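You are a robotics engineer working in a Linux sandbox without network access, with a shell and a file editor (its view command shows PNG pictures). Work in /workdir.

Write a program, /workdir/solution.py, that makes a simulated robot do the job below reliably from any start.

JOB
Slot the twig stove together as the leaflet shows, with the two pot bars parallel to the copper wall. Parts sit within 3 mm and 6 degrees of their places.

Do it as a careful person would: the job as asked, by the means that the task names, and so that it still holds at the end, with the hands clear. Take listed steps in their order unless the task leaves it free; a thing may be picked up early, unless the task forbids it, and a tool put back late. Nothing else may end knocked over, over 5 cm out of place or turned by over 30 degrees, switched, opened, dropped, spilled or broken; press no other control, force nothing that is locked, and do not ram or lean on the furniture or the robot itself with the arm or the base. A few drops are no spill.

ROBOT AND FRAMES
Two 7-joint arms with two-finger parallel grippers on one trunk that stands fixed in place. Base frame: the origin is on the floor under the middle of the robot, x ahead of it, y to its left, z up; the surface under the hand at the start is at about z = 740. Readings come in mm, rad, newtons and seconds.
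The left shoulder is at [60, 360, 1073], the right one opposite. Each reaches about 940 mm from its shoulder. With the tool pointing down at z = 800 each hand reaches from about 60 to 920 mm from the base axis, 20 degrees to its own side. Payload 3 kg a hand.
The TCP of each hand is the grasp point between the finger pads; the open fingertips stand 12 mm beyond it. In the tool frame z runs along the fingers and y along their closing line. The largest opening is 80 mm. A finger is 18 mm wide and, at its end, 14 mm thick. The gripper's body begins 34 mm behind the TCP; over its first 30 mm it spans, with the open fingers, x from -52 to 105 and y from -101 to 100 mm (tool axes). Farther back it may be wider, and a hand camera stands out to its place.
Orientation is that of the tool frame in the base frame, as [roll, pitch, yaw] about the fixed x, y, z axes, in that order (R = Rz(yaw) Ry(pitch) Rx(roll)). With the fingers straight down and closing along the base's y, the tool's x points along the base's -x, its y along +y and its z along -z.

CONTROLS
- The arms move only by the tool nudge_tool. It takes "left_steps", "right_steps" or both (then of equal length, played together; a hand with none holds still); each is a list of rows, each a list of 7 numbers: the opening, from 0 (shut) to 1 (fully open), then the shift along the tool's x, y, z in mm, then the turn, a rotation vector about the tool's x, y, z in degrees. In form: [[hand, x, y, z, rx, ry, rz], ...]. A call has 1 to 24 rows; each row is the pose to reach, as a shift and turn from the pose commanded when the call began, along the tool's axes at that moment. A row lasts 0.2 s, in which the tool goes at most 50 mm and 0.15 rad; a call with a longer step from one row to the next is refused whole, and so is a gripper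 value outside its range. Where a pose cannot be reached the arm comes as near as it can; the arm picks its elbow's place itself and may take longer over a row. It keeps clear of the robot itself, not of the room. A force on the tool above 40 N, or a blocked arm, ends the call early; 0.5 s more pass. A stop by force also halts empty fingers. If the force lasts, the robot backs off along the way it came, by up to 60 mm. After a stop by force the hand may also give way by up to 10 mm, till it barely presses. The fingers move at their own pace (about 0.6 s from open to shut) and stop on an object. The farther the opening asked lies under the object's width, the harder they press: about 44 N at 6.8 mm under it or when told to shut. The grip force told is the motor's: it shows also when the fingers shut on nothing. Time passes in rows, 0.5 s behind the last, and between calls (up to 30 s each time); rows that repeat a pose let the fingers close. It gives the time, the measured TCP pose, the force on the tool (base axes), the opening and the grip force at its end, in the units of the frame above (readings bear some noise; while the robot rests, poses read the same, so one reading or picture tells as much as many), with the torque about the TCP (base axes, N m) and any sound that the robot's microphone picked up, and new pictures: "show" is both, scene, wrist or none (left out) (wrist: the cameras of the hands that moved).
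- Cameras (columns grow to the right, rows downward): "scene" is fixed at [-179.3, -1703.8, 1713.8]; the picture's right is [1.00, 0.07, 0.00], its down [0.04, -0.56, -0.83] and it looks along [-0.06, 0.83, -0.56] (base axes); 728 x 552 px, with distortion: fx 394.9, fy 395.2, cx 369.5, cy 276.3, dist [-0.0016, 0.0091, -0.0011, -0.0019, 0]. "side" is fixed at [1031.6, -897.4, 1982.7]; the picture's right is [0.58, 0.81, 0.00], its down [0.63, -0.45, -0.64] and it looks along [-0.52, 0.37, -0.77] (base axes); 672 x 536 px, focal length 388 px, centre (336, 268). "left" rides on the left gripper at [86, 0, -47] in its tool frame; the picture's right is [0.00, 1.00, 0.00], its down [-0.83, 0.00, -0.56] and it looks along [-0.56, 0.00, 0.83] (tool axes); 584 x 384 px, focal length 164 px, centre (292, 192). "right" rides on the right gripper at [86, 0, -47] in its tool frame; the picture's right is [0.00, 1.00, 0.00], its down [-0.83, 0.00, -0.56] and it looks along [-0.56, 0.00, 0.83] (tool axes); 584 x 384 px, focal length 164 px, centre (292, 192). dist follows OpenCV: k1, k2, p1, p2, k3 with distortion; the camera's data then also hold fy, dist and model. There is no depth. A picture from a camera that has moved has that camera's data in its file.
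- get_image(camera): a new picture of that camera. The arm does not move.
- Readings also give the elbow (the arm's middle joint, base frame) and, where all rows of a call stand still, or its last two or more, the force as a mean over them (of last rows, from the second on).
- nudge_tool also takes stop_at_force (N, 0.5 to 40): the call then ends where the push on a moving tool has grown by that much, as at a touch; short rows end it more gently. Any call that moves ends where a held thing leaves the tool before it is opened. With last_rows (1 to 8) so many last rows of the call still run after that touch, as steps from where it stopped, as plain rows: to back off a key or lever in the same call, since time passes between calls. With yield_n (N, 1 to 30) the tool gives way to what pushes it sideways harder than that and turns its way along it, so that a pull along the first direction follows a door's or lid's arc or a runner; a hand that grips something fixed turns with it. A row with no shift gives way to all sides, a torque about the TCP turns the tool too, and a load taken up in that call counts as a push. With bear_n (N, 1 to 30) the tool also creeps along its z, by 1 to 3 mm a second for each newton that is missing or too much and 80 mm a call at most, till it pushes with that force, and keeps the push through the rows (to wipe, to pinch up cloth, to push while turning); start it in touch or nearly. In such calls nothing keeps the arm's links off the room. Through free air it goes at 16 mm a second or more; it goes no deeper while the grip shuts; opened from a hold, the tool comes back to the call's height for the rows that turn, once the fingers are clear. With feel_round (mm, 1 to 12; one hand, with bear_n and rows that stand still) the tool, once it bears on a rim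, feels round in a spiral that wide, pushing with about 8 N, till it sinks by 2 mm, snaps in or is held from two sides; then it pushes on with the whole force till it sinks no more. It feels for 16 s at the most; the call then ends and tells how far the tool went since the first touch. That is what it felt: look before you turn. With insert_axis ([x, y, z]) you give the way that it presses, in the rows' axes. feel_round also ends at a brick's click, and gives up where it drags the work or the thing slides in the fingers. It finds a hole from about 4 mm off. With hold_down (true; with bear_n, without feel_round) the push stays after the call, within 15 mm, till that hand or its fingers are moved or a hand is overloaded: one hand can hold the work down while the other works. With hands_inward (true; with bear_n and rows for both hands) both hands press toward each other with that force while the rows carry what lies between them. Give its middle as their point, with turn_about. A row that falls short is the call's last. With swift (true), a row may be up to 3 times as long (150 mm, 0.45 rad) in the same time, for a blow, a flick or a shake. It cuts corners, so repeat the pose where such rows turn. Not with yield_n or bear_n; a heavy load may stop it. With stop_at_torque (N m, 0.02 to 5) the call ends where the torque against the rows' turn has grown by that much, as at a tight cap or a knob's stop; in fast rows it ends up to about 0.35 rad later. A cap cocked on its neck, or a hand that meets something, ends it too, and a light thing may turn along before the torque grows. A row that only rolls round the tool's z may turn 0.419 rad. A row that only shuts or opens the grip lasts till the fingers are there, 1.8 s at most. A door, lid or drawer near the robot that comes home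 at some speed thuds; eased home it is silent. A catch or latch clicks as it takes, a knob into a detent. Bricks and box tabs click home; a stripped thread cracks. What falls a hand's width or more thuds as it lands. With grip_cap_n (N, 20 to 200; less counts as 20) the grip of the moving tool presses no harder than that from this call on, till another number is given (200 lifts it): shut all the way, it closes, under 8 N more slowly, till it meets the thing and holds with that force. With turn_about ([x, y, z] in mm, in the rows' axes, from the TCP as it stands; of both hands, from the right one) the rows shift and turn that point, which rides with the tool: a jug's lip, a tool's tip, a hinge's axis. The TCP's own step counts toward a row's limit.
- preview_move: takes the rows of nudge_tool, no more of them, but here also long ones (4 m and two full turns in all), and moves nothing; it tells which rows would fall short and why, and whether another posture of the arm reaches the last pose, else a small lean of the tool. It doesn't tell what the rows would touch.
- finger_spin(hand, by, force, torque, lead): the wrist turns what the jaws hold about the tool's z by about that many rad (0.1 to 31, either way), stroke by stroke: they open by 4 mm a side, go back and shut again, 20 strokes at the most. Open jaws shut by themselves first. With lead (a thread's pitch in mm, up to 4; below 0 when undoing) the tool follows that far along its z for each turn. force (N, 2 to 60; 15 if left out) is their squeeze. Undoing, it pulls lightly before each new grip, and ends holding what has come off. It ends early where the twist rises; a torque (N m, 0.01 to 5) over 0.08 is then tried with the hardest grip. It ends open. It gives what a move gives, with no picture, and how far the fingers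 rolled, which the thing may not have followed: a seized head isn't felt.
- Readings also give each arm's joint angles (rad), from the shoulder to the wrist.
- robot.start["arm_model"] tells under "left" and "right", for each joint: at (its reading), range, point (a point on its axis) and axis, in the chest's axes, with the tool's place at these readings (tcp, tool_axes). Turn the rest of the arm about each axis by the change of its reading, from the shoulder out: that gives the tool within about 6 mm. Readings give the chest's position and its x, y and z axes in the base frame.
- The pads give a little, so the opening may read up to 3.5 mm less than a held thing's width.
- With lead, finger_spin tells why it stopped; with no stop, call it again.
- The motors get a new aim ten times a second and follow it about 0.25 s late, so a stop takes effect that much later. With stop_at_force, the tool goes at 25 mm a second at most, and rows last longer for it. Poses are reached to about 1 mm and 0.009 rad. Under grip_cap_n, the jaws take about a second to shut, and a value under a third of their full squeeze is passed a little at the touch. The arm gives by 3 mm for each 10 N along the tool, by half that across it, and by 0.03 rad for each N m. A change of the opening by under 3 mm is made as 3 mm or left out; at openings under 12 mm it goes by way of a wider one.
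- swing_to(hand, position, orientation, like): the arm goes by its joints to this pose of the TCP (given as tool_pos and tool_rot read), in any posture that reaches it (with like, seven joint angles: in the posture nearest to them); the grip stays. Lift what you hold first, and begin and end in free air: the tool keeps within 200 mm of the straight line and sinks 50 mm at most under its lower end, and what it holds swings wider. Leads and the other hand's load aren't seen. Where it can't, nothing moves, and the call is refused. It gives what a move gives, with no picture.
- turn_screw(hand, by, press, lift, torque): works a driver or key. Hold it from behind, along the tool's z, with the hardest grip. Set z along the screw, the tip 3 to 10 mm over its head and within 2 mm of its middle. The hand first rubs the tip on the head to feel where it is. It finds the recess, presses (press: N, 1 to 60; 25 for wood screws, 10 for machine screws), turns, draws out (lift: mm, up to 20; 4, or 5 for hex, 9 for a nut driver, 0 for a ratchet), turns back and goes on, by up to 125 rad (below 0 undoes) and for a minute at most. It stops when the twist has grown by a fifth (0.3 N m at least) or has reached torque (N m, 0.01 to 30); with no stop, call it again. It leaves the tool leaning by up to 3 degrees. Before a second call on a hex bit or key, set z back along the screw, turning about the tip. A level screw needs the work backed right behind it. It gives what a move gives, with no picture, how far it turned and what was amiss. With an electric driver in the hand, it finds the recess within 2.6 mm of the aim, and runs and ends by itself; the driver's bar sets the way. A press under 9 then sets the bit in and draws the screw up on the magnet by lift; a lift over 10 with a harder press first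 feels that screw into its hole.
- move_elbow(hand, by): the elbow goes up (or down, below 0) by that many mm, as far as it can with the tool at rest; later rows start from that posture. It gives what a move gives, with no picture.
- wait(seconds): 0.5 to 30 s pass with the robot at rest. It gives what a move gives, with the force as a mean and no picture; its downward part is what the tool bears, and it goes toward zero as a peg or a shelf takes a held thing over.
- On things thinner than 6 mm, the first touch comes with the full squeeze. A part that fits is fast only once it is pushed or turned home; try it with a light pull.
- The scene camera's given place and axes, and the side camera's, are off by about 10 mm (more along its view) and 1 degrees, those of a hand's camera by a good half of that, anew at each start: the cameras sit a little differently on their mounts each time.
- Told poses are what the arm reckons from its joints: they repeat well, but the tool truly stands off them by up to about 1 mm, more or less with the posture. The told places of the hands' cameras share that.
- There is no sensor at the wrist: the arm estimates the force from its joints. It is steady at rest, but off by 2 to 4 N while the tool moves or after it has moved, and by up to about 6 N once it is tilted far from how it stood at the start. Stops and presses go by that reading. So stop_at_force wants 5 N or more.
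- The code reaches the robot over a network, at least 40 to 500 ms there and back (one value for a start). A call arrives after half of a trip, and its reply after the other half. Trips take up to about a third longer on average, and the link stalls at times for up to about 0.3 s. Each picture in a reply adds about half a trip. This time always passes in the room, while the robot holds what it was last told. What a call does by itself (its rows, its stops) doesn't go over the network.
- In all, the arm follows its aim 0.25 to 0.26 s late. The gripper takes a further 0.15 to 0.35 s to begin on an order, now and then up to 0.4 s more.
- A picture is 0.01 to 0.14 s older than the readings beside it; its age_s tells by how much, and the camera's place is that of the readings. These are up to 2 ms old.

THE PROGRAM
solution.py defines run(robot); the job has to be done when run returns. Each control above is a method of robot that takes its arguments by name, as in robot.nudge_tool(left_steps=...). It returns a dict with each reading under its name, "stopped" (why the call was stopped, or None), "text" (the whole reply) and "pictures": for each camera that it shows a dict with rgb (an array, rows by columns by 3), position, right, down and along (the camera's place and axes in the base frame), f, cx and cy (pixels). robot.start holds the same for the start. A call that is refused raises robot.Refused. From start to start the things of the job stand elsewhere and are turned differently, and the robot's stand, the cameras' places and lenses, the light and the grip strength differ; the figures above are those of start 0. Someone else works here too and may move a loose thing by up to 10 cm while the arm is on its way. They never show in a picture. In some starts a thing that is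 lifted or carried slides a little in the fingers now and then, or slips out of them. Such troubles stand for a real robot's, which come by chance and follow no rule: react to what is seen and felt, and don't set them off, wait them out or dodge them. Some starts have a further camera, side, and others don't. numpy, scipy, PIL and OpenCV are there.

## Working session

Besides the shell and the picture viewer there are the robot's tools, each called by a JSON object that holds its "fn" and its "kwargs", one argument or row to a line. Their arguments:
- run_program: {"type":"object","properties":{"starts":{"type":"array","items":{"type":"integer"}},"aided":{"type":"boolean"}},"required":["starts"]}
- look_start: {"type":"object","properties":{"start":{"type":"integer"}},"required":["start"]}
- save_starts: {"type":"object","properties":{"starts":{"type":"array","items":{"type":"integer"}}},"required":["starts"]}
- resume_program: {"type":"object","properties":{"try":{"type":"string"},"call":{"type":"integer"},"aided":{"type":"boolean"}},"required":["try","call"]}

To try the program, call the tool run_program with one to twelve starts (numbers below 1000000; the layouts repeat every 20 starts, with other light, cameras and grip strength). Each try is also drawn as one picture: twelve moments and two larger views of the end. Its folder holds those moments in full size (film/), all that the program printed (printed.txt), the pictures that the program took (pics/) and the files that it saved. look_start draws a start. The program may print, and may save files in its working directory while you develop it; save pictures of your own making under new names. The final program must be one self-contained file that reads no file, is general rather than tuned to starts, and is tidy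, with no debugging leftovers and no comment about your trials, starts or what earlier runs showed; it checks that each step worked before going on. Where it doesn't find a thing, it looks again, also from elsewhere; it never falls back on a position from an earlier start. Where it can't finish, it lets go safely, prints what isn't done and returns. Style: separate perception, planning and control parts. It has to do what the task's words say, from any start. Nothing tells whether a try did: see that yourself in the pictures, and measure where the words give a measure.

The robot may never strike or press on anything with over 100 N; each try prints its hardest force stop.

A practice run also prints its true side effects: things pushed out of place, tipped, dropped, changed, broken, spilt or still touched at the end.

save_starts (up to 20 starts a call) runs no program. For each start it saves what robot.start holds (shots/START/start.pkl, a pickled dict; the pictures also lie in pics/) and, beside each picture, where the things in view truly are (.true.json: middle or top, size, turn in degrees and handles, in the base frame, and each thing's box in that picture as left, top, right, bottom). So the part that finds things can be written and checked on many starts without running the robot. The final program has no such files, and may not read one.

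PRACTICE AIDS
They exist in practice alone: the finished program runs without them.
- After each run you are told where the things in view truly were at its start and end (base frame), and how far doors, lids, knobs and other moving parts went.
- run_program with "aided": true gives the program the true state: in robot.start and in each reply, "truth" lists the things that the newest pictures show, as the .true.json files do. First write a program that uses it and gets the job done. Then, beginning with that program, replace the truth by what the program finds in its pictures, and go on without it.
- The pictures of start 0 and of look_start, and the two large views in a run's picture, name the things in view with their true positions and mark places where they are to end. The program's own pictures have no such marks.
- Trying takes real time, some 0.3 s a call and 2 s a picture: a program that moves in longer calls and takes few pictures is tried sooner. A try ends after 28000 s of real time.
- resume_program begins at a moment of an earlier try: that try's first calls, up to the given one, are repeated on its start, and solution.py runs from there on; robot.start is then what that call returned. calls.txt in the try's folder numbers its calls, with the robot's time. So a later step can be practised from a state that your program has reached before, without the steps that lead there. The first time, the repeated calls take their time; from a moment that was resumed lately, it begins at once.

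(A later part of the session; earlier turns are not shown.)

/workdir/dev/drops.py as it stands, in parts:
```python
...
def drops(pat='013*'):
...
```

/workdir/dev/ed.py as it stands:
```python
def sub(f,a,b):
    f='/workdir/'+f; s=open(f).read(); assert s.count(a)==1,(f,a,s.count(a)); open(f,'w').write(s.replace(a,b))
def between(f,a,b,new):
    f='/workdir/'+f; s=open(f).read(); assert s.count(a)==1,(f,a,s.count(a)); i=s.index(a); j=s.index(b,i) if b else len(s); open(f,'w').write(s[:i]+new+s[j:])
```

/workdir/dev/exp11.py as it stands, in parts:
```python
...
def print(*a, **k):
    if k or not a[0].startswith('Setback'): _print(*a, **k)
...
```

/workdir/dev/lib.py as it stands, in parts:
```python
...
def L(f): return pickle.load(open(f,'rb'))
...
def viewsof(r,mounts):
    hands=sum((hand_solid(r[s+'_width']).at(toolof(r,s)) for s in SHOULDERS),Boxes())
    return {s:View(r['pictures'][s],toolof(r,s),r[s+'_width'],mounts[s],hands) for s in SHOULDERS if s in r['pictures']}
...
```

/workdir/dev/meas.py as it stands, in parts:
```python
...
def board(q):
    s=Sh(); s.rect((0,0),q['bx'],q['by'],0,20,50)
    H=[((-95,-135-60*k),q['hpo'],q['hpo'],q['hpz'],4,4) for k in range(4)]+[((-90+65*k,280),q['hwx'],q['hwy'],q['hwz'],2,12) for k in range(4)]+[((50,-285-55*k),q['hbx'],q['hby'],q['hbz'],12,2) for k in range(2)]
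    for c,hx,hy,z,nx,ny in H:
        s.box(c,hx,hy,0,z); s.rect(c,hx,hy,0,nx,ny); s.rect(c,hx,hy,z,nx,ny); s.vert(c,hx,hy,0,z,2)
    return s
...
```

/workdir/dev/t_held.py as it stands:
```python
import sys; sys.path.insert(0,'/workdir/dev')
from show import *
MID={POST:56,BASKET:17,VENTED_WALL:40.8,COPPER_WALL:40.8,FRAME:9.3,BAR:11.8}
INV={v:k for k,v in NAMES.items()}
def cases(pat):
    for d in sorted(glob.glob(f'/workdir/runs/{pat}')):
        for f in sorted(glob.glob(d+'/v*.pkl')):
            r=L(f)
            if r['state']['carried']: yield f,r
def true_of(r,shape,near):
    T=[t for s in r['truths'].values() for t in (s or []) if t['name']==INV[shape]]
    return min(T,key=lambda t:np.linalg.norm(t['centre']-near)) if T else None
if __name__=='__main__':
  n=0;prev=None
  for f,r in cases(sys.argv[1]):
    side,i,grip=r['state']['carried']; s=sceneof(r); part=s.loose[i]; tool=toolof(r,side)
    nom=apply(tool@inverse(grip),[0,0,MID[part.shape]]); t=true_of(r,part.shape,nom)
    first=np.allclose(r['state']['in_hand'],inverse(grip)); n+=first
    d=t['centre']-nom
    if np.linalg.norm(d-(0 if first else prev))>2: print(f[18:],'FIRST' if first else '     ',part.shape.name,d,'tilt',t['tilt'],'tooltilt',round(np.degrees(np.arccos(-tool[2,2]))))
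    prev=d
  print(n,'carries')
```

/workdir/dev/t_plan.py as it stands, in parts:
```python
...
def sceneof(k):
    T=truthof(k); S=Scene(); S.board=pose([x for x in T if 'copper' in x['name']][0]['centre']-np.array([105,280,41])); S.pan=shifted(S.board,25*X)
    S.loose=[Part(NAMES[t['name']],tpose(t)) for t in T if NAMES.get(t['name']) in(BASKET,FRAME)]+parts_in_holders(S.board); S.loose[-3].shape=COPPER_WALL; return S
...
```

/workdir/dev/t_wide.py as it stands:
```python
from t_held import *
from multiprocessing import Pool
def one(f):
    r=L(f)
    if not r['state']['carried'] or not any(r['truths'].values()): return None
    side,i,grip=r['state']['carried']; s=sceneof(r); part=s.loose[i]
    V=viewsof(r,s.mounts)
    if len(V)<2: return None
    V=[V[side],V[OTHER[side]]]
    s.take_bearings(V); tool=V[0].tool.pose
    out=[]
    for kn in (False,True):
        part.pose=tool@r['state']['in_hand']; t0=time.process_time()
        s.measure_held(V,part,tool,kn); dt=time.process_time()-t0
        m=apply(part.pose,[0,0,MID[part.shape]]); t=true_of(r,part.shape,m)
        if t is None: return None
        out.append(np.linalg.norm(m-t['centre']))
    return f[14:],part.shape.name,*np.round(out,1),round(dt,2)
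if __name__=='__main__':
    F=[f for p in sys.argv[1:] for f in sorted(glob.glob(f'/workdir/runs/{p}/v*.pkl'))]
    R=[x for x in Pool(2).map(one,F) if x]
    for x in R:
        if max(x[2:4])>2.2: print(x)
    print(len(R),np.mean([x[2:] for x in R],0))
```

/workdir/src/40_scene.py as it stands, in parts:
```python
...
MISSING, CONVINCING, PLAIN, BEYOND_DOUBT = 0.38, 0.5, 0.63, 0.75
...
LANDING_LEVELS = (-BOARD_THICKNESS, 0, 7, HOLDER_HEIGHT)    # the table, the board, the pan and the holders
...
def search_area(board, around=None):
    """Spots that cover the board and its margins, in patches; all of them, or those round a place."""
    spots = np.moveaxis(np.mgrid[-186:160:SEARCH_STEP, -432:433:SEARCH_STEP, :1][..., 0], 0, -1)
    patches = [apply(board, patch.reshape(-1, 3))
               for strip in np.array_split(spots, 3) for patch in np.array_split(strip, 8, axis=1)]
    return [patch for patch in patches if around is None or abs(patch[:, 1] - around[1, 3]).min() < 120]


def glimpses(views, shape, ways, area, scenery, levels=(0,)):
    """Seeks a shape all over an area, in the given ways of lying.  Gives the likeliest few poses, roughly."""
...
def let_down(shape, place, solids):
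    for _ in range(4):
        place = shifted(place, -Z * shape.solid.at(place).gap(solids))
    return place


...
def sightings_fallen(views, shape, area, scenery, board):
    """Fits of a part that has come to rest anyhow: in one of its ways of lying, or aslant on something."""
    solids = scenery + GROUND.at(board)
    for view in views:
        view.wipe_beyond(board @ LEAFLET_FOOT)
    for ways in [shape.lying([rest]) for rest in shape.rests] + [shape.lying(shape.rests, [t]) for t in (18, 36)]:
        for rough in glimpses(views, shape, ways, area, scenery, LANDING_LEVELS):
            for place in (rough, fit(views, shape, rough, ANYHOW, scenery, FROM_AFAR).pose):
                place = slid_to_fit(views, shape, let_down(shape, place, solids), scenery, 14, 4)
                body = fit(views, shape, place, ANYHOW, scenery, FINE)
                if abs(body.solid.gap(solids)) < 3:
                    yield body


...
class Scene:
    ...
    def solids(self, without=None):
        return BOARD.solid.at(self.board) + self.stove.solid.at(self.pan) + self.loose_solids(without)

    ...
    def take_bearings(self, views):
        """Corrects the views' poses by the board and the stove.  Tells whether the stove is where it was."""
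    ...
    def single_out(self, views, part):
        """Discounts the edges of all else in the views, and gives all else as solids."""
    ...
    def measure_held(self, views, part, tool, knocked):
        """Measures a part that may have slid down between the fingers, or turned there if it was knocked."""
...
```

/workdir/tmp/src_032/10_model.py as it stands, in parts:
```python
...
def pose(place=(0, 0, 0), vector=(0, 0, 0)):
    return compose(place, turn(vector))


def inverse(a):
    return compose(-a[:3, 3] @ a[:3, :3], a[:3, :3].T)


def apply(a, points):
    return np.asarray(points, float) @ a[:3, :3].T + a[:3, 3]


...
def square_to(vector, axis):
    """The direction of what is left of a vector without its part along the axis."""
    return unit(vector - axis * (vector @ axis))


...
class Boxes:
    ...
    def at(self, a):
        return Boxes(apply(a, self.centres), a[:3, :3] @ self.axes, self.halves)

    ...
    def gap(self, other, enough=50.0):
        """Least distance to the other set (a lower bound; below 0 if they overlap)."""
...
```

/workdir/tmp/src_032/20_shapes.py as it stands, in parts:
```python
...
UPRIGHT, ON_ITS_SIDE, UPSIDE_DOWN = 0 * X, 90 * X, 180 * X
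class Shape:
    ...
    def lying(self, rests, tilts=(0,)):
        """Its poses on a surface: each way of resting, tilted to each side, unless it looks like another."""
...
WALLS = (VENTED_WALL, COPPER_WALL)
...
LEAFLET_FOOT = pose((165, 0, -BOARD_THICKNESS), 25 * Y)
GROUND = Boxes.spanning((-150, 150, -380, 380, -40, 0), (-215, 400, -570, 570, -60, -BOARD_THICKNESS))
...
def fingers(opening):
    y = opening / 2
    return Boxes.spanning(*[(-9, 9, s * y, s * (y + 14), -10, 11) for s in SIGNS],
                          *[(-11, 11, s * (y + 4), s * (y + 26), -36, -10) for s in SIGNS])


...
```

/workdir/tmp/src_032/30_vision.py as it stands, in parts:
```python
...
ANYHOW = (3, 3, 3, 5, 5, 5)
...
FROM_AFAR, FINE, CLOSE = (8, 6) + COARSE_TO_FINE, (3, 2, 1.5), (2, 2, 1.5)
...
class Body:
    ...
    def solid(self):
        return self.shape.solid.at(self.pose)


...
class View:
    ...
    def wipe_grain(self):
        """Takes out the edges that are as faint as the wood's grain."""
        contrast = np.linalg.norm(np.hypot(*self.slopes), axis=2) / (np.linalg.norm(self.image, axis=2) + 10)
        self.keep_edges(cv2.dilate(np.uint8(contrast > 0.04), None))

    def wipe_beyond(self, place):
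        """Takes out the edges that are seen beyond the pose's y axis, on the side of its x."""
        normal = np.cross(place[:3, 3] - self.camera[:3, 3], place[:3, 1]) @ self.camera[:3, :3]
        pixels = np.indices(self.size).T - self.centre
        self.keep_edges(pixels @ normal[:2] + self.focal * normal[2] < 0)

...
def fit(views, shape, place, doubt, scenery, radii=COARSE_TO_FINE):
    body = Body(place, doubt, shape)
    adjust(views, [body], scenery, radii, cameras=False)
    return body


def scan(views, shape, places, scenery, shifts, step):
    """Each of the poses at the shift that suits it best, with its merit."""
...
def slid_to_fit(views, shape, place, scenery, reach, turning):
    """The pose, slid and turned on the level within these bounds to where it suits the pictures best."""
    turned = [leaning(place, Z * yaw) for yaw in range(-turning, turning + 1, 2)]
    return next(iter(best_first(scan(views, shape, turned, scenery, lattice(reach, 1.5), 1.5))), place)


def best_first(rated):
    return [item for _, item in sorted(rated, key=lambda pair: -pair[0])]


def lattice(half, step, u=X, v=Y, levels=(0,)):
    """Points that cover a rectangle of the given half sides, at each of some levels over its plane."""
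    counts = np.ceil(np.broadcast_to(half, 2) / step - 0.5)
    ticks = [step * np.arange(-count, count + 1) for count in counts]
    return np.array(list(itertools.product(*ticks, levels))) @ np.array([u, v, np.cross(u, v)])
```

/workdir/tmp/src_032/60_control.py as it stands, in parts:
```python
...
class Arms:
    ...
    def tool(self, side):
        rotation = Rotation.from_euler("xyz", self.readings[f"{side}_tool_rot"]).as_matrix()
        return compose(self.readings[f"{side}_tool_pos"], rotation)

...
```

```bash
cd /workdir && cat > /tmp/e.py <<'EOF'
import sys; sys.path.insert(0,'/workdir/dev')
from ed import *
between('src/40_scene.py','    def measure_held(',None,'''    def measure_held(self, views, part, tool, knocked):
        """Measures a part that sits as it was gripped, or has slid down, turned or shifted between the fingers."""
        scenery, closing, in_hand = self.solids(part), tool[:3, 1], inverse(tool) @ part.pose
        down, across = square_to(-Z, closing), abs(closing @ part.pose[:3, :3])
        rated, unlikely = [], 0.1 if knocked else 0.16
        for penalty, middle, spread, turning in ((0, 0, 1, 0), (0.04, 12, (10, 1), 0),
                                                 (unlikely, 6, (16, 5), 16), (unlikely, 0, (5, 36), 4)):
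            places = [tool @ pose(vector=Y * angle) @ in_hand for angle in range(-turning, turning + 1)]
            shifts = middle * down + lattice(spread, 1, down, np.cross(down, closing))
            merit, place = max(scan(views, part.shape, places, scenery, shifts, 1),
                               key=lambda item: item[0], default=(0, part.pose))
            doubt = np.r_[0.7 - 0.4 * across, 0.3 + 0.4 * across] * (2 if penalty or knocked else 1)
            body = fit(views, part.shape, place if penalty else part.pose, doubt, scenery, CLOSE)
            rated.append((merit + body.support - penalty, body.pose))
        part.pose = best_first(rated)[0]
''')
EOF
python /tmp/e.py; tail -c 300 src/40_scene.py; echo ----; tail -c 100 src/30_vision.py | cat -A | tail -3; cat dev/build.sh; cat dev/drops.py; echo -----; cat dev/t_find3.py; echo ----; cat dev/t_find2.py
```

```text
  doubt = np.r_[0.7 - 0.4 * across, 0.3 + 0.4 * across] * (2 if penalty or knocked else 1)
            body = fit(views, part.shape, place if penalty else part.pose, doubt, scenery, CLOSE)
            rated.append((merit + body.support - penalty, body.pose))
        part.pose = best_first(rated)[0]
----
    return np.array(list(itertools.product(*ticks, levels))) @ np.array([u, v, np.cross(u, v)])$
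$
$
#!/bin/bash
cd /workdir; if [ "$1" = final ]; then cat src/[1-8]*.py > solution.py; else cat src/[1-8]*.py dev/tail.py $1 > solution.py; fi; python -c "import solution" && wc -l solution.py; rm -rf __pycache__
# the drop cases of the exp5 runs: (dir, view numbers, shape, row, truth)
import sys,re; sys.path.insert(0,'/workdir/dev')
from t_held import *
def drops(pat='013*'):
    out=[]
    for d in sorted(glob.glob('/workdir/runs/'+pat)):
        ns=None
        for l in open(d+'/log.txt'):
            if 'DROP' in l: ns=[]; k=int(re.search(r' (\d+) \[',l)[1])
            elif 'left the tool' in l: ns=[]; k=-1
            elif ' views ' in l and ns is not None: ns.append(int(l.split()[-1]))
            elif 'FIND' in l and ns:
                rs=[L(d+f'/v{n:03d}.pkl') for n in ns]; s=sceneof(rs[-1]); part=s.loose[rs[-1]['state']['astray']]
                before=[t for n in range(1,ns[0]) for x in L(d+f'/v{n:03d}.pkl')['truths'].values() for t in x or [] if t['name']==INV[part.shape]]
                T=[t for r in rs for x in r['truths'].values() for t in x or [] if t['name']==INV[part.shape]]
                new=[t for t in T if all(np.linalg.norm(np.subtract(t['centre'],b['centre']))>6 for b in before)]
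                t=min(new or T,key=lambda t:np.linalg.norm(t['centre'][:2]-part.pose[:2,3]))
                out.append((d,ns,k,t)); ns=None
    return out
if __name__=='__main__':
    D=drops('01[2379]*')+drops('02*'); pickle.dump(D,open('/workdir/tmp/drops.pkl','wb'))
    for n in sorted({x[3]['name'] for x in D}):
        print(n,[(k,t['tilt'],int(t['centre'][2])) for d,ns,k,t in sorted(D,key=lambda x:x[2]) if t['name']==n])
-----
from t_held import *
from multiprocessing import Pool
D={f'{d[14:]}:{ns[0]}':(d,ns,k,t) for d,ns,k,t in L('/workdir/tmp/drops.pkl')}
def one(a):
    d,ns,k,t=D[a]; rs=[L(d+f'/v{n:03d}.pkl') for n in ns]; s=sceneof(rs[-1]); part=s.loose[rs[-1]['state']['astray']]
    V=[v for r in rs for v in viewsof(r,s.mounts).values()]
    s.take_bearings(V)
    sc=s.single_out(V,part); sh=part.shape; out=[a+str(t['centre'])+str(t['tilt'])]
    for v in V: v.wipe_grain(); v.wipe_beyond(s.board@LEAFLET_FOOT)
    err=lambda p: np.linalg.norm(apply(p,[0,0,MID[sh]])-t['centre']); tl=lambda p: np.degrees(np.arccos(p[2,2]))
    for p in s.free_holders(part):
        b=fit(V,sh,p,IN_A_SLOT,sc); out.append(f'  holder {b.support:.2f}/{b.in_view:.0f} {as_six(inverse(p)@b.pose)}')
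    for j,ways in enumerate([sh.lying([r]) for r in sh.rests]+[sh.lying(sh.rests,[x]) for x in (18,36)]):
        for i,r in enumerate(glimpses(V,sh,ways,search_area(s.board,part.pose),sc,LANDING_LEVELS)):
            if err(r)<15 or os.environ.get("ALL") and j==3:
                b=fit(V,sh,r,ANYHOW,sc,FROM_AFAR); out.append(f'  ways{j} #{i} rough e{err(r):.0f} t{tl(r):.0f} fit e{err(b.pose):.1f} t{tl(b.pose):.0f} {b.support:.2f} gap {b.solid.gap(sc+GROUND.at(s.board)):.1f}')
    return '\n'.join(out)
if __name__=='__main__': print(*Pool(2).map(one,sys.argv[1:]),sep='\n')
----
import sys; sys.path.insert(0,'/workdir/dev')
import lib
from t_held import *
from multiprocessing import Pool
def one(a):
    d,ns,k,t=a; rs=[L(d+f'/v{n:03d}.pkl') for n in ns]; s=sceneof(rs[-1]); part=s.loose[rs[-1]['state']['astray']]
    V=[v for r in rs for v in viewsof(r,s.mounts).values()]
    s.take_bearings(V)
    seats=[x for st in leaflet_steps() for x in st if x.shape is part.shape][:1]
    sc=s.single_out(V,part)
    err=lambda p: np.linalg.norm(apply(p,[0,0,MID[part.shape]])-t['centre'])
    f=lambda b:'%.2f/%d%s'%(b.support,b.in_view,'*%.1f'%err(b.pose) if err(b.pose)<6 else '')
    return f"{d[14:]}:{ns[0]} {part.shape.name[:6]} {t['tilt']} S "+' '.join(f(b) for b in sightings_at_seat(V,seats[0],s.pan,sc))+' H '+' '.join(f(fit(V,part.shape,p,IN_A_SLOT,sc)) for p in s.free_holders(part))
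if __name__=='__main__':
    for l in Pool(2).imap(one,L('/workdir/tmp/drops.pkl')): print(l)
```

```bash
cd /workdir && printf '\n\n' >> src/40_scene.py && cat dev/t_find.py && cat > dev/t_up.py <<'EOF'
from t_held import *
d='/workdir/runs/033_start160'
for ns in ([66,67,68],[75,76,77]):
    rs=[L(d+f'/v{n:03d}.pkl') for n in ns]; s=sceneof(rs[-1]); part=s.loose[rs[-1]['state']['astray']]
    V=[v for r in rs for v in viewsof(r,s.mounts).values()]
    s.take_bearings(V)
    sc=s.single_out(V,part); sh=part.shape
    for v in V: v.wipe_grain(); v.wipe_beyond(s.board@LEAFLET_FOOT)
    err=lambda p: np.linalg.norm(apply(p,[0,0,MID[sh]])-[710,297,790]); tl=lambda p: np.degrees(np.arccos(p[2,2]))
    solids=sc+GROUND.at(s.board)
    for tilts in ([0],[18],[36]):
        t0=time.process_time()
        ways=[w for w in sh.lying([UPRIGHT],tilts) if abs(w[2,0])<.01]
        for i,rough in enumerate(glimpses(V,sh,ways,search_area(s.board,part.pose),sc,LANDING_LEVELS)):
            for place in (rough, fit(V, sh, rough, ANYHOW, sc, FROM_AFAR).pose):
                place = slid_to_fit(V, sh, let_down(sh, place, solids), sc, 14, 4)
                b = fit(V, sh, place, ANYHOW, sc, FINE)
                if b.support>.35: print(tilts,i,f'rough e{err(rough):.0f} fit e{err(b.pose):.1f} t{tl(b.pose):.0f} {b.support:.2f}/{b.in_view:.0f} gap {b.solid.gap(solids):.1f}')
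        print(time.process_time()-t0)
EOF
cd dev && python t_up.py
```

```text
import sys; sys.path.insert(0,'/workdir/dev')
import lib,re
from t_held import *
from multiprocessing import Pool
def one(a):
    d,ns,k,t=a; rs=[L(d+f'/v{n:03d}.pkl') for n in ns]; s=sceneof(rs[-1]); part=s.loose[rs[-1]['state']['astray']]
    V=[v for r in rs for v in viewsof(r,s.mounts).values()]
    s.take_bearings(V)
    seen=[]; mc=lib.most_convincing
    lib.most_convincing=lambda bs,*a: mc((seen.append(b) or b for b in bs),*a)
    seats=[x for i,x in enumerate(sum(leaflet_steps(),[])) if x.shape is part.shape and i not in rs[-1]['state']['filled']]
    t0=time.process_time(); ok=s.find(V,part,seats,search_area(s.board,part.pose)); t0=time.process_time()-t0; lib.most_convincing=mc
    err=lambda p: np.linalg.norm(apply(p,[0,0,MID[part.shape]])-t['centre'])
    good=max([(b.support,b.in_view) for b in seen if err(b.pose)<4],default=(0,0)); bad=max([(b.support,b.in_view,err(b.pose)) for b in seen if err(b.pose)>=4],default=(0,0,0))
    tilt=np.degrees(np.arccos(part.pose[2,2]))
    flag=not ok or err(part.pose)>3 or abs(abs(tilt-90)-abs(t['tilt']-90))>4
    return flag and f"{d[14:]}:{ns[0]} {part.shape.name} tilt {t['tilt']}/{tilt:.0f} {ok} err {err(part.pose):.1f} good {np.array(good)} bad {np.array(bad)} t {t0:.0f}"
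if __name__=='__main__':
    for l in Pool(2).imap(one,[x for x in L('/workdir/tmp/drops.pkl') if len(sys.argv)<2 or re.search(sys.argv[1],f"{x[0]}:{x[1][0]} {x[3]['name']}")]):
        if l: print(' '.join(l.split()))
[0] 0 rough e1 fit e2.0 t1 0.53/215 gap -3.5
[0] 0 rough e1 fit e0.2 t4 0.86/204 gap -0.1
[0] 1 rough e6 fit e0.3 t4 0.86/204 gap -0.1
[0] 4 rough e10 fit e11.6 t3 0.37/205 gap -3.2
4.190903368000001
[18] 0 rough e27 fit e13.5 t21 0.50/258 gap -2.3
[18] 1 rough e28 fit e33.1 t16 0.48/304 gap -2.9
[18] 2 rough e9 fit e6.9 t17 0.42/218 gap -1.4
[18] 3 rough e12 fit e5.5 t16 0.38/229 gap 2.8
4.806123336000001
[36] 2 rough e27 fit e21.1 t35 0.53/238 gap 7.2
[36] 2 rough e27 fit e27.4 t34 0.46/196 gap -0.3
[36] 3 rough e19 fit e27.7 t34 0.37/200 gap -0.1
[36] 3 rough e19 fit e25.3 t35 0.41/211 gap 0.4
[36] 5 rough e20 fit e23.9 t34 0.51/197 gap 3.6
[36] 5 rough e20 fit e23.4 t34 0.39/250 gap -0.4
4.652590749000002
[0] 0 rough e1 fit e2.0 t1 0.52/211 gap -3.6
[0] 0 rough e1 fit e0.4 t4 0.88/202 gap -0.2
[0] 1 rough e6 fit e2.3 t4 0.48/217 gap -1.4
[0] 7 rough e178 fit e169.7 t0 0.37/132 gap -0.3
[0] 7 rough e178 fit e174.2 t5 0.38/129 gap -0.9
4.094714041000001
[18] 0 rough e27 fit e13.7 t17 0.38/265 gap 2.9
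[18] 1 rough e28 fit e26.7 t17 0.48/273 gap -2.2
5.623819750999999
[36] 2 rough e27 fit e21.1 t35 0.55/242 gap 7.3
[36] 2 rough e27 fit e27.4 t34 0.44/215 gap 0.4
[36] 5 rough e19 fit e27.7 t35 0.42/199 gap -0.3
[36] 5 rough e19 fit e25.6 t34 0.39/240 gap -0.1
[36] 7 rough e20 fit e24.1 t34 0.44/208 gap 3.7
[36] 7 rough e20 fit e27.3 t35 0.46/204 gap -0.2
4.5891909680000005
```

```bash
cd /workdir && (cd dev; time python t_find.py wall) && cat > /tmp/e.py <<'EOF'
import sys; sys.path.insert(0,'/workdir/dev')
from ed import *
sub('src/40_scene.py','''    for ways in [shape.lying([rest]) for rest in shape.rests] + [shape.lying(shape.rests, [t]) for t in (18, 36)]:
''','''    tilts = (18, 36, 90, 72, 54) if shape in WALLS else (18, 36)
    for ways in [shape.lying([rest]) for rest in shape.rests] + [shape.lying(shape.rests, [t]) for t in tilts]:
''')
EOF
python /tmp/e.py; cd dev; time python t_find.py wall
```

```text
013_start14:28 vented wall tilt 46/2 False err 160.5 good [0 0] bad [ 0.42 40.78 286.01] t 15
013_start14:36 copper wall tilt 110/0 False err 187.5 good [0 0] bad [ 0.5 88.68 36.44] t 27
021_start15:35 vented wall tilt 3/4 True err 14.8 good [0 0] bad [ 0.74 129.5 14.76] t 18
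022_start9:68 copper wall tilt 99/0 False err 146.4 good [ 0.46 301.46] bad [ 0.47 136.74 191.26] t 29
013_start14:28 vented wall tilt 46/2 False err 160.5 good [0 0] bad [ 0.45 333.65 212.02] t 36
013_start14:36 copper wall tilt 110/140 True err 309.7 good [0 0] bad [ 0.54 178.83 309.67] t 55
021_start15:23 vented wall tilt 57/167 True err 47.4 good [ 0.66 113.43] bad [ 0.56 58.46 243.19] t 33
021_start15:35 vented wall tilt 3/179 True err 4.0 good [ 0.68 168.68] bad [ 0.74 129.5 14.76] t 35
022_start9:68 copper wall tilt 99/0 False err 146.4 good [ 0.46 301.46] bad [ 0.47 136.74 191.26] t 44
real	3m11.973s
user	5m52.644s
sys	0m2.081s

real	5m2.797s
user	9m12.090s
sys	0m3.126s
```

```bash
cd /workdir && cat > /tmp/e.py <<'EOF'
import sys; sys.path.insert(0,'/workdir/dev')
from ed import *
between('src/40_scene.py','def sightings_fallen(','def sightings_stuck','''def sightings_fallen(views, shape, area, scenery, board):
    """Fits of a part that has come to rest anyhow: flat, aslant on something, or a wall plainly propped up."""
    solids = scenery + GROUND.at(board)
    for view in views:
        view.wipe_beyond(board @ LEAFLET_FOOT)
    tilts = (18, 36, 90, 72, 54) if shape in WALLS else (18, 36)
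    for rests, tilt in [([rest], 0) for rest in shape.rests] + [(shape.rests, tilt) for tilt in tilts]:
        for rough in glimpses(views, shape, shape.lying(rests, [tilt]), area, scenery, LANDING_LEVELS):
            for place in (rough, fit(views, shape, rough, ANYHOW, scenery, FROM_AFAR).pose):
                place = slid_to_fit(views, shape, let_down(shape, place, solids), scenery, 14, 4)
                body = fit(views, shape, place, ANYHOW, scenery, FINE)
                if abs(body.solid.gap(solids)) < 3 and (tilt < 45 or body.support > PLAIN):
                    yield body


''')
EOF
python /tmp/e.py; cd dev; python - <<'EOF'
import sys; sys.path.insert(0,'/workdir/dev')
from drops import *
D=L('/workdir/tmp/drops.pkl')
N=drops('03*'); 
d='/workdir/runs/033_start160'
N.append((d,[66,67,68],-1,[t for t in L(d+'/v068.pkl')['truths']['left'] if 'copper' in t['name']][0]))
have={(x[0],x[1][0]) for x in D}
D+=[x for x in N if (x[0],x[1][0]) not in have]; pickle.dump(D,open('/workdir/tmp/drops.pkl','wb')); print(len(D))
EOF
time python t_find.py wall; python t_wide.py '033_start*' '024_start110' | sed 's/np.float64//g'
```

```text
013_start14:28 vented wall tilt 46/2 False err 160.5 good [0 0] bad [ 0.42 40.78 286.01] t 35
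013_start14:36 copper wall tilt 110/0 False err 187.5 good [0 0] bad [ 0.5 88.68 36.44] t 51
021_start15:35 vented wall tilt 3/179 True err 4.0 good [ 0.68 168.68] bad [ 0.74 129.5 14.76] t 34
022_start9:68 copper wall tilt 99/0 False err 146.4 good [ 0.46 301.46] bad [ 0.47 136.74 191.26] t 36
194 [0.78 0.79 0.26]Traceback (most recent call last):
  File "<stdin>", line 4, in <module>
  File "/workdir/dev/drops.py", line 9, in drops
    if 'DROP' in l: ns=[]; k=int(re.search(r' (\d+) \[',l)[1])
                                 ~~~~~~~~~~~~~~~~~~~~~~~~~^^^
TypeError: 'NoneType' object is not subscriptable

real	4m21.819s
user	8m0.318s
sys	0m2.439s
```

```bash
cd /workdir/dev; python - <<'EOF'
import sys; sys.path.insert(0,'/workdir/dev')
from drops import *
D=L('/workdir/tmp/drops.pkl')
N=drops('03[23]*'); 
d='/workdir/runs/033_start160'
N.append((d,[66,67,68],-1,[t for t in L(d+'/v068.pkl')['truths']['left'] if 'copper' in t['name']][0]))
have={(x[0],x[1][0]) for x in D}
D+=[x for x in N if (x[0],x[1][0]) not in have]; pickle.dump(D,open('/workdir/tmp/drops.pkl','wb')); print(len(D))
EOF
time python t_find.py 033_; cd ..; dev/build.sh; grep -B12 -A3 "SETBACK" runs/033_start168/log.txt | cut -c1-170; grep -A1 FIND runs/033_start168/log.txt
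```

```text
131
2068 solution.py
  96.1 INHAND corner post [-0.49  0.13  0.49  0.01  0.23  0.01] w 16.0
  98.9   mv r 1 7.0  [707.2  26.7 886.1] err [-0.03 -0.    0.96] 0.2 w 16.0 F [-1.2, 0.3, -2.9] j [ 0.52  0.86  0.03  1.25 -0.02  1.03  0.55] ey -213
 100.4   mv r 2 7.0  [707.5  26.7 871.7] err [ 0.27 -0.   -0.44] 0.3 w 16.0 F [-0.5, -0.2, -1.7] j [ 0.52  0.87  0.03  1.26 -0.03  1.    0.55] ey -211
 102.7   mv r 3 7.0 TOUCH [707.2  26.5 849.4] err [-0.03 -0.2   3.76] 0.1 w 16.0 F [-1.8, 0.4, 0.8] j [ 0.52  0.91  0.03  1.25 -0.03  0.97  0.55] ey -209
 104.6   mv r 3   [707.2  26.5 849.4] err [0. 0. 0.] 0.0 w 26.0 F [-1.4, 0.3, 0.7] j [ 0.52  0.91  0.03  1.25 -0.03  0.97  0.55] ey -209
 106.5   mv r 5   [707.1  26.8 894.2] err [-0.1  0.3 -0.2] 0.0 w 26.0 F [1.1, -0.5, -0.2] j [ 0.52  0.84  0.03  1.25 -0.03  1.04  0.55] ey -213
 108.7   mv r 3   [707.1  26.8 913.9] err [ 0.   0.  -0.3] 0.0 w 80.0 F [0.6, -0.4, 0.1] j [ 0.52  0.82  0.03  1.24 -0.03  1.07  0.55] ey -215
 108.7 views 11
 108.7     fit board 0.88/196  | stove 0.90/223 [-0.09  0.04 -0.36  0.01  0.02 -0.01] tools 0.1/0.12 0.7/0.12
 108.7     fit corner post 0.60/67 [-0.52 -0.35 -0.31 -0.28  0.36  0.19]
 108.7     fit corner post 0.67/122 [ 0.84  0.51  1.24  0.15 -0.73  2.52]
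 108.7 SEATED False corner post [ 6.94  0.49  5.74  0.15 -0.73  2.53]
 108.7 SETBACK in check the corner post is not seen in its place
 114.5   mv r 16   [ 520.5 -319.6 1021.2] err [0.5  0.13 1.2 ] 0.2 w 80.0 F [-0.8, 0.8, -0.3] j [ 0.21 -0.19 -0.13  2.42 -0.03  0.91  0.11] ey -366
 118.0   mv l 10   [714.4  21.7 921. ] err [-0.45 -0.25 -0.08] 0.2 w 80.0 F [-0.7, 2.5, -0.6] j [ 0.38  0.68  0.07  1.5   0.25  0.85 -1.24] ey 257
 118.0 views 12
--
 271.9 INHAND vented wall [ 1.13 -0.01 -0.91 -0.17 -0.23  0.07] w 1.8
 274.8   mv l 1 7.0  [708.   79.9 949.6] err [-0.19  0.71 -0.57] 0.4 w 1.8 F [-0.5, 2.1, -2.6] j [ 0.21  0.62  0.26  1.5  -0.17  1.04 -1.06] ey 289
 276.3   mv l 2 7.0  [708.5  78.3 937.6] err [ 0.31 -0.89  0.43] 0.3 w 1.8 F [-0.1, 1.6, -2.2] j [ 0.21  0.64  0.25  1.52 -0.18  1.01 -1.05] ey 287
 281.6   mv l 9 7.0 TOUCH [708.5  79.2 852.3] err [0.31 0.01 3.63] 0.3 w 1.8 F [-1.4, 1.8, -1.0] j [ 0.08  0.8   0.41  1.53 -0.38  0.9  -0.96] ey 305
 283.6   mv l 3   [708.5  79.2 852.3] err [0. 0. 0.] 0.0 w 12.8 F [-1.2, 1.8, -1.1] j [ 0.08  0.8   0.41  1.53 -0.38  0.9  -0.96] ey 305
 285.5   mv l 5   [707.9  79.9 896.9] err [-0.6  0.7 -0.4] 0.0 w 12.8 F [1.0, 0.9, -1.6] j [ 0.07  0.72  0.43  1.53 -0.35  0.96 -0.97] ey 308
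 287.5   mv l 3   [708.   79.8 916.7] err [ 0.1 -0.1 -0.2] 0.2 w 79.8 F [0.7, 0.3, -2.1] j [ 0.06  0.7   0.44  1.52 -0.34  1.   -0.98] ey 309
 287.5 views 26
 287.5     fit board 0.87/217  | stove 0.87/435 [-0.14 -0.03 -0.12 -0.01  0.04  0.02] tools 0.3/0.10 0.3/0.02
 287.5     fit vented wall 0.63/52 [ 0.34  0.69 -0.46  0.22 -0.98  0.02]
 287.5     fit vented wall 0.74/61 [-10.5    1.58   5.83   0.47   6.04  -0.89]
 287.5 SEATED False vented wall [-9.01  1.72  7.33  0.47  6.04 -0.91]
 287.5 SETBACK in check the vented wall is not seen in its place
 292.8   mv r 13   [ 520.  -319.4 1019.8] err [ 0.    0.33 -0.2 ] 0.3 w 80.0 F [-1.1, 0.2, -1.5] j [ 0.28 -0.2  -0.19  2.43 -0.04  0.9   0.12] ey -370
 294.7   elbow left 0.438 0.272
 297.3   mv l 8   [710.6  84.7 921.6] err [0.51 0.61 0.52] 0.2 w 79.8 F [0.1, 0.3, -1.4] j [ 0.03  0.62  0.38  1.67  0.02  0.77 -1.12] ey 321
 129.2 FIND corner post True [707.54  26.68 760.91  -0.1    0.31  -0.01]
 129.2 SEATED True corner post [-0.16  0.04 -0.32 -0.1   0.31 -0.03]
--
 308.5 FIND vented wall True [708.25  80.07 780.81   0.58   0.7  -89.98]
 308.5 SEATED True vented wall [ 0.36  0.66 -0.42 -0.08  0.81 -0.01]
real	0m43.486s
user	0m55.198s
sys	0m0.475s
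```

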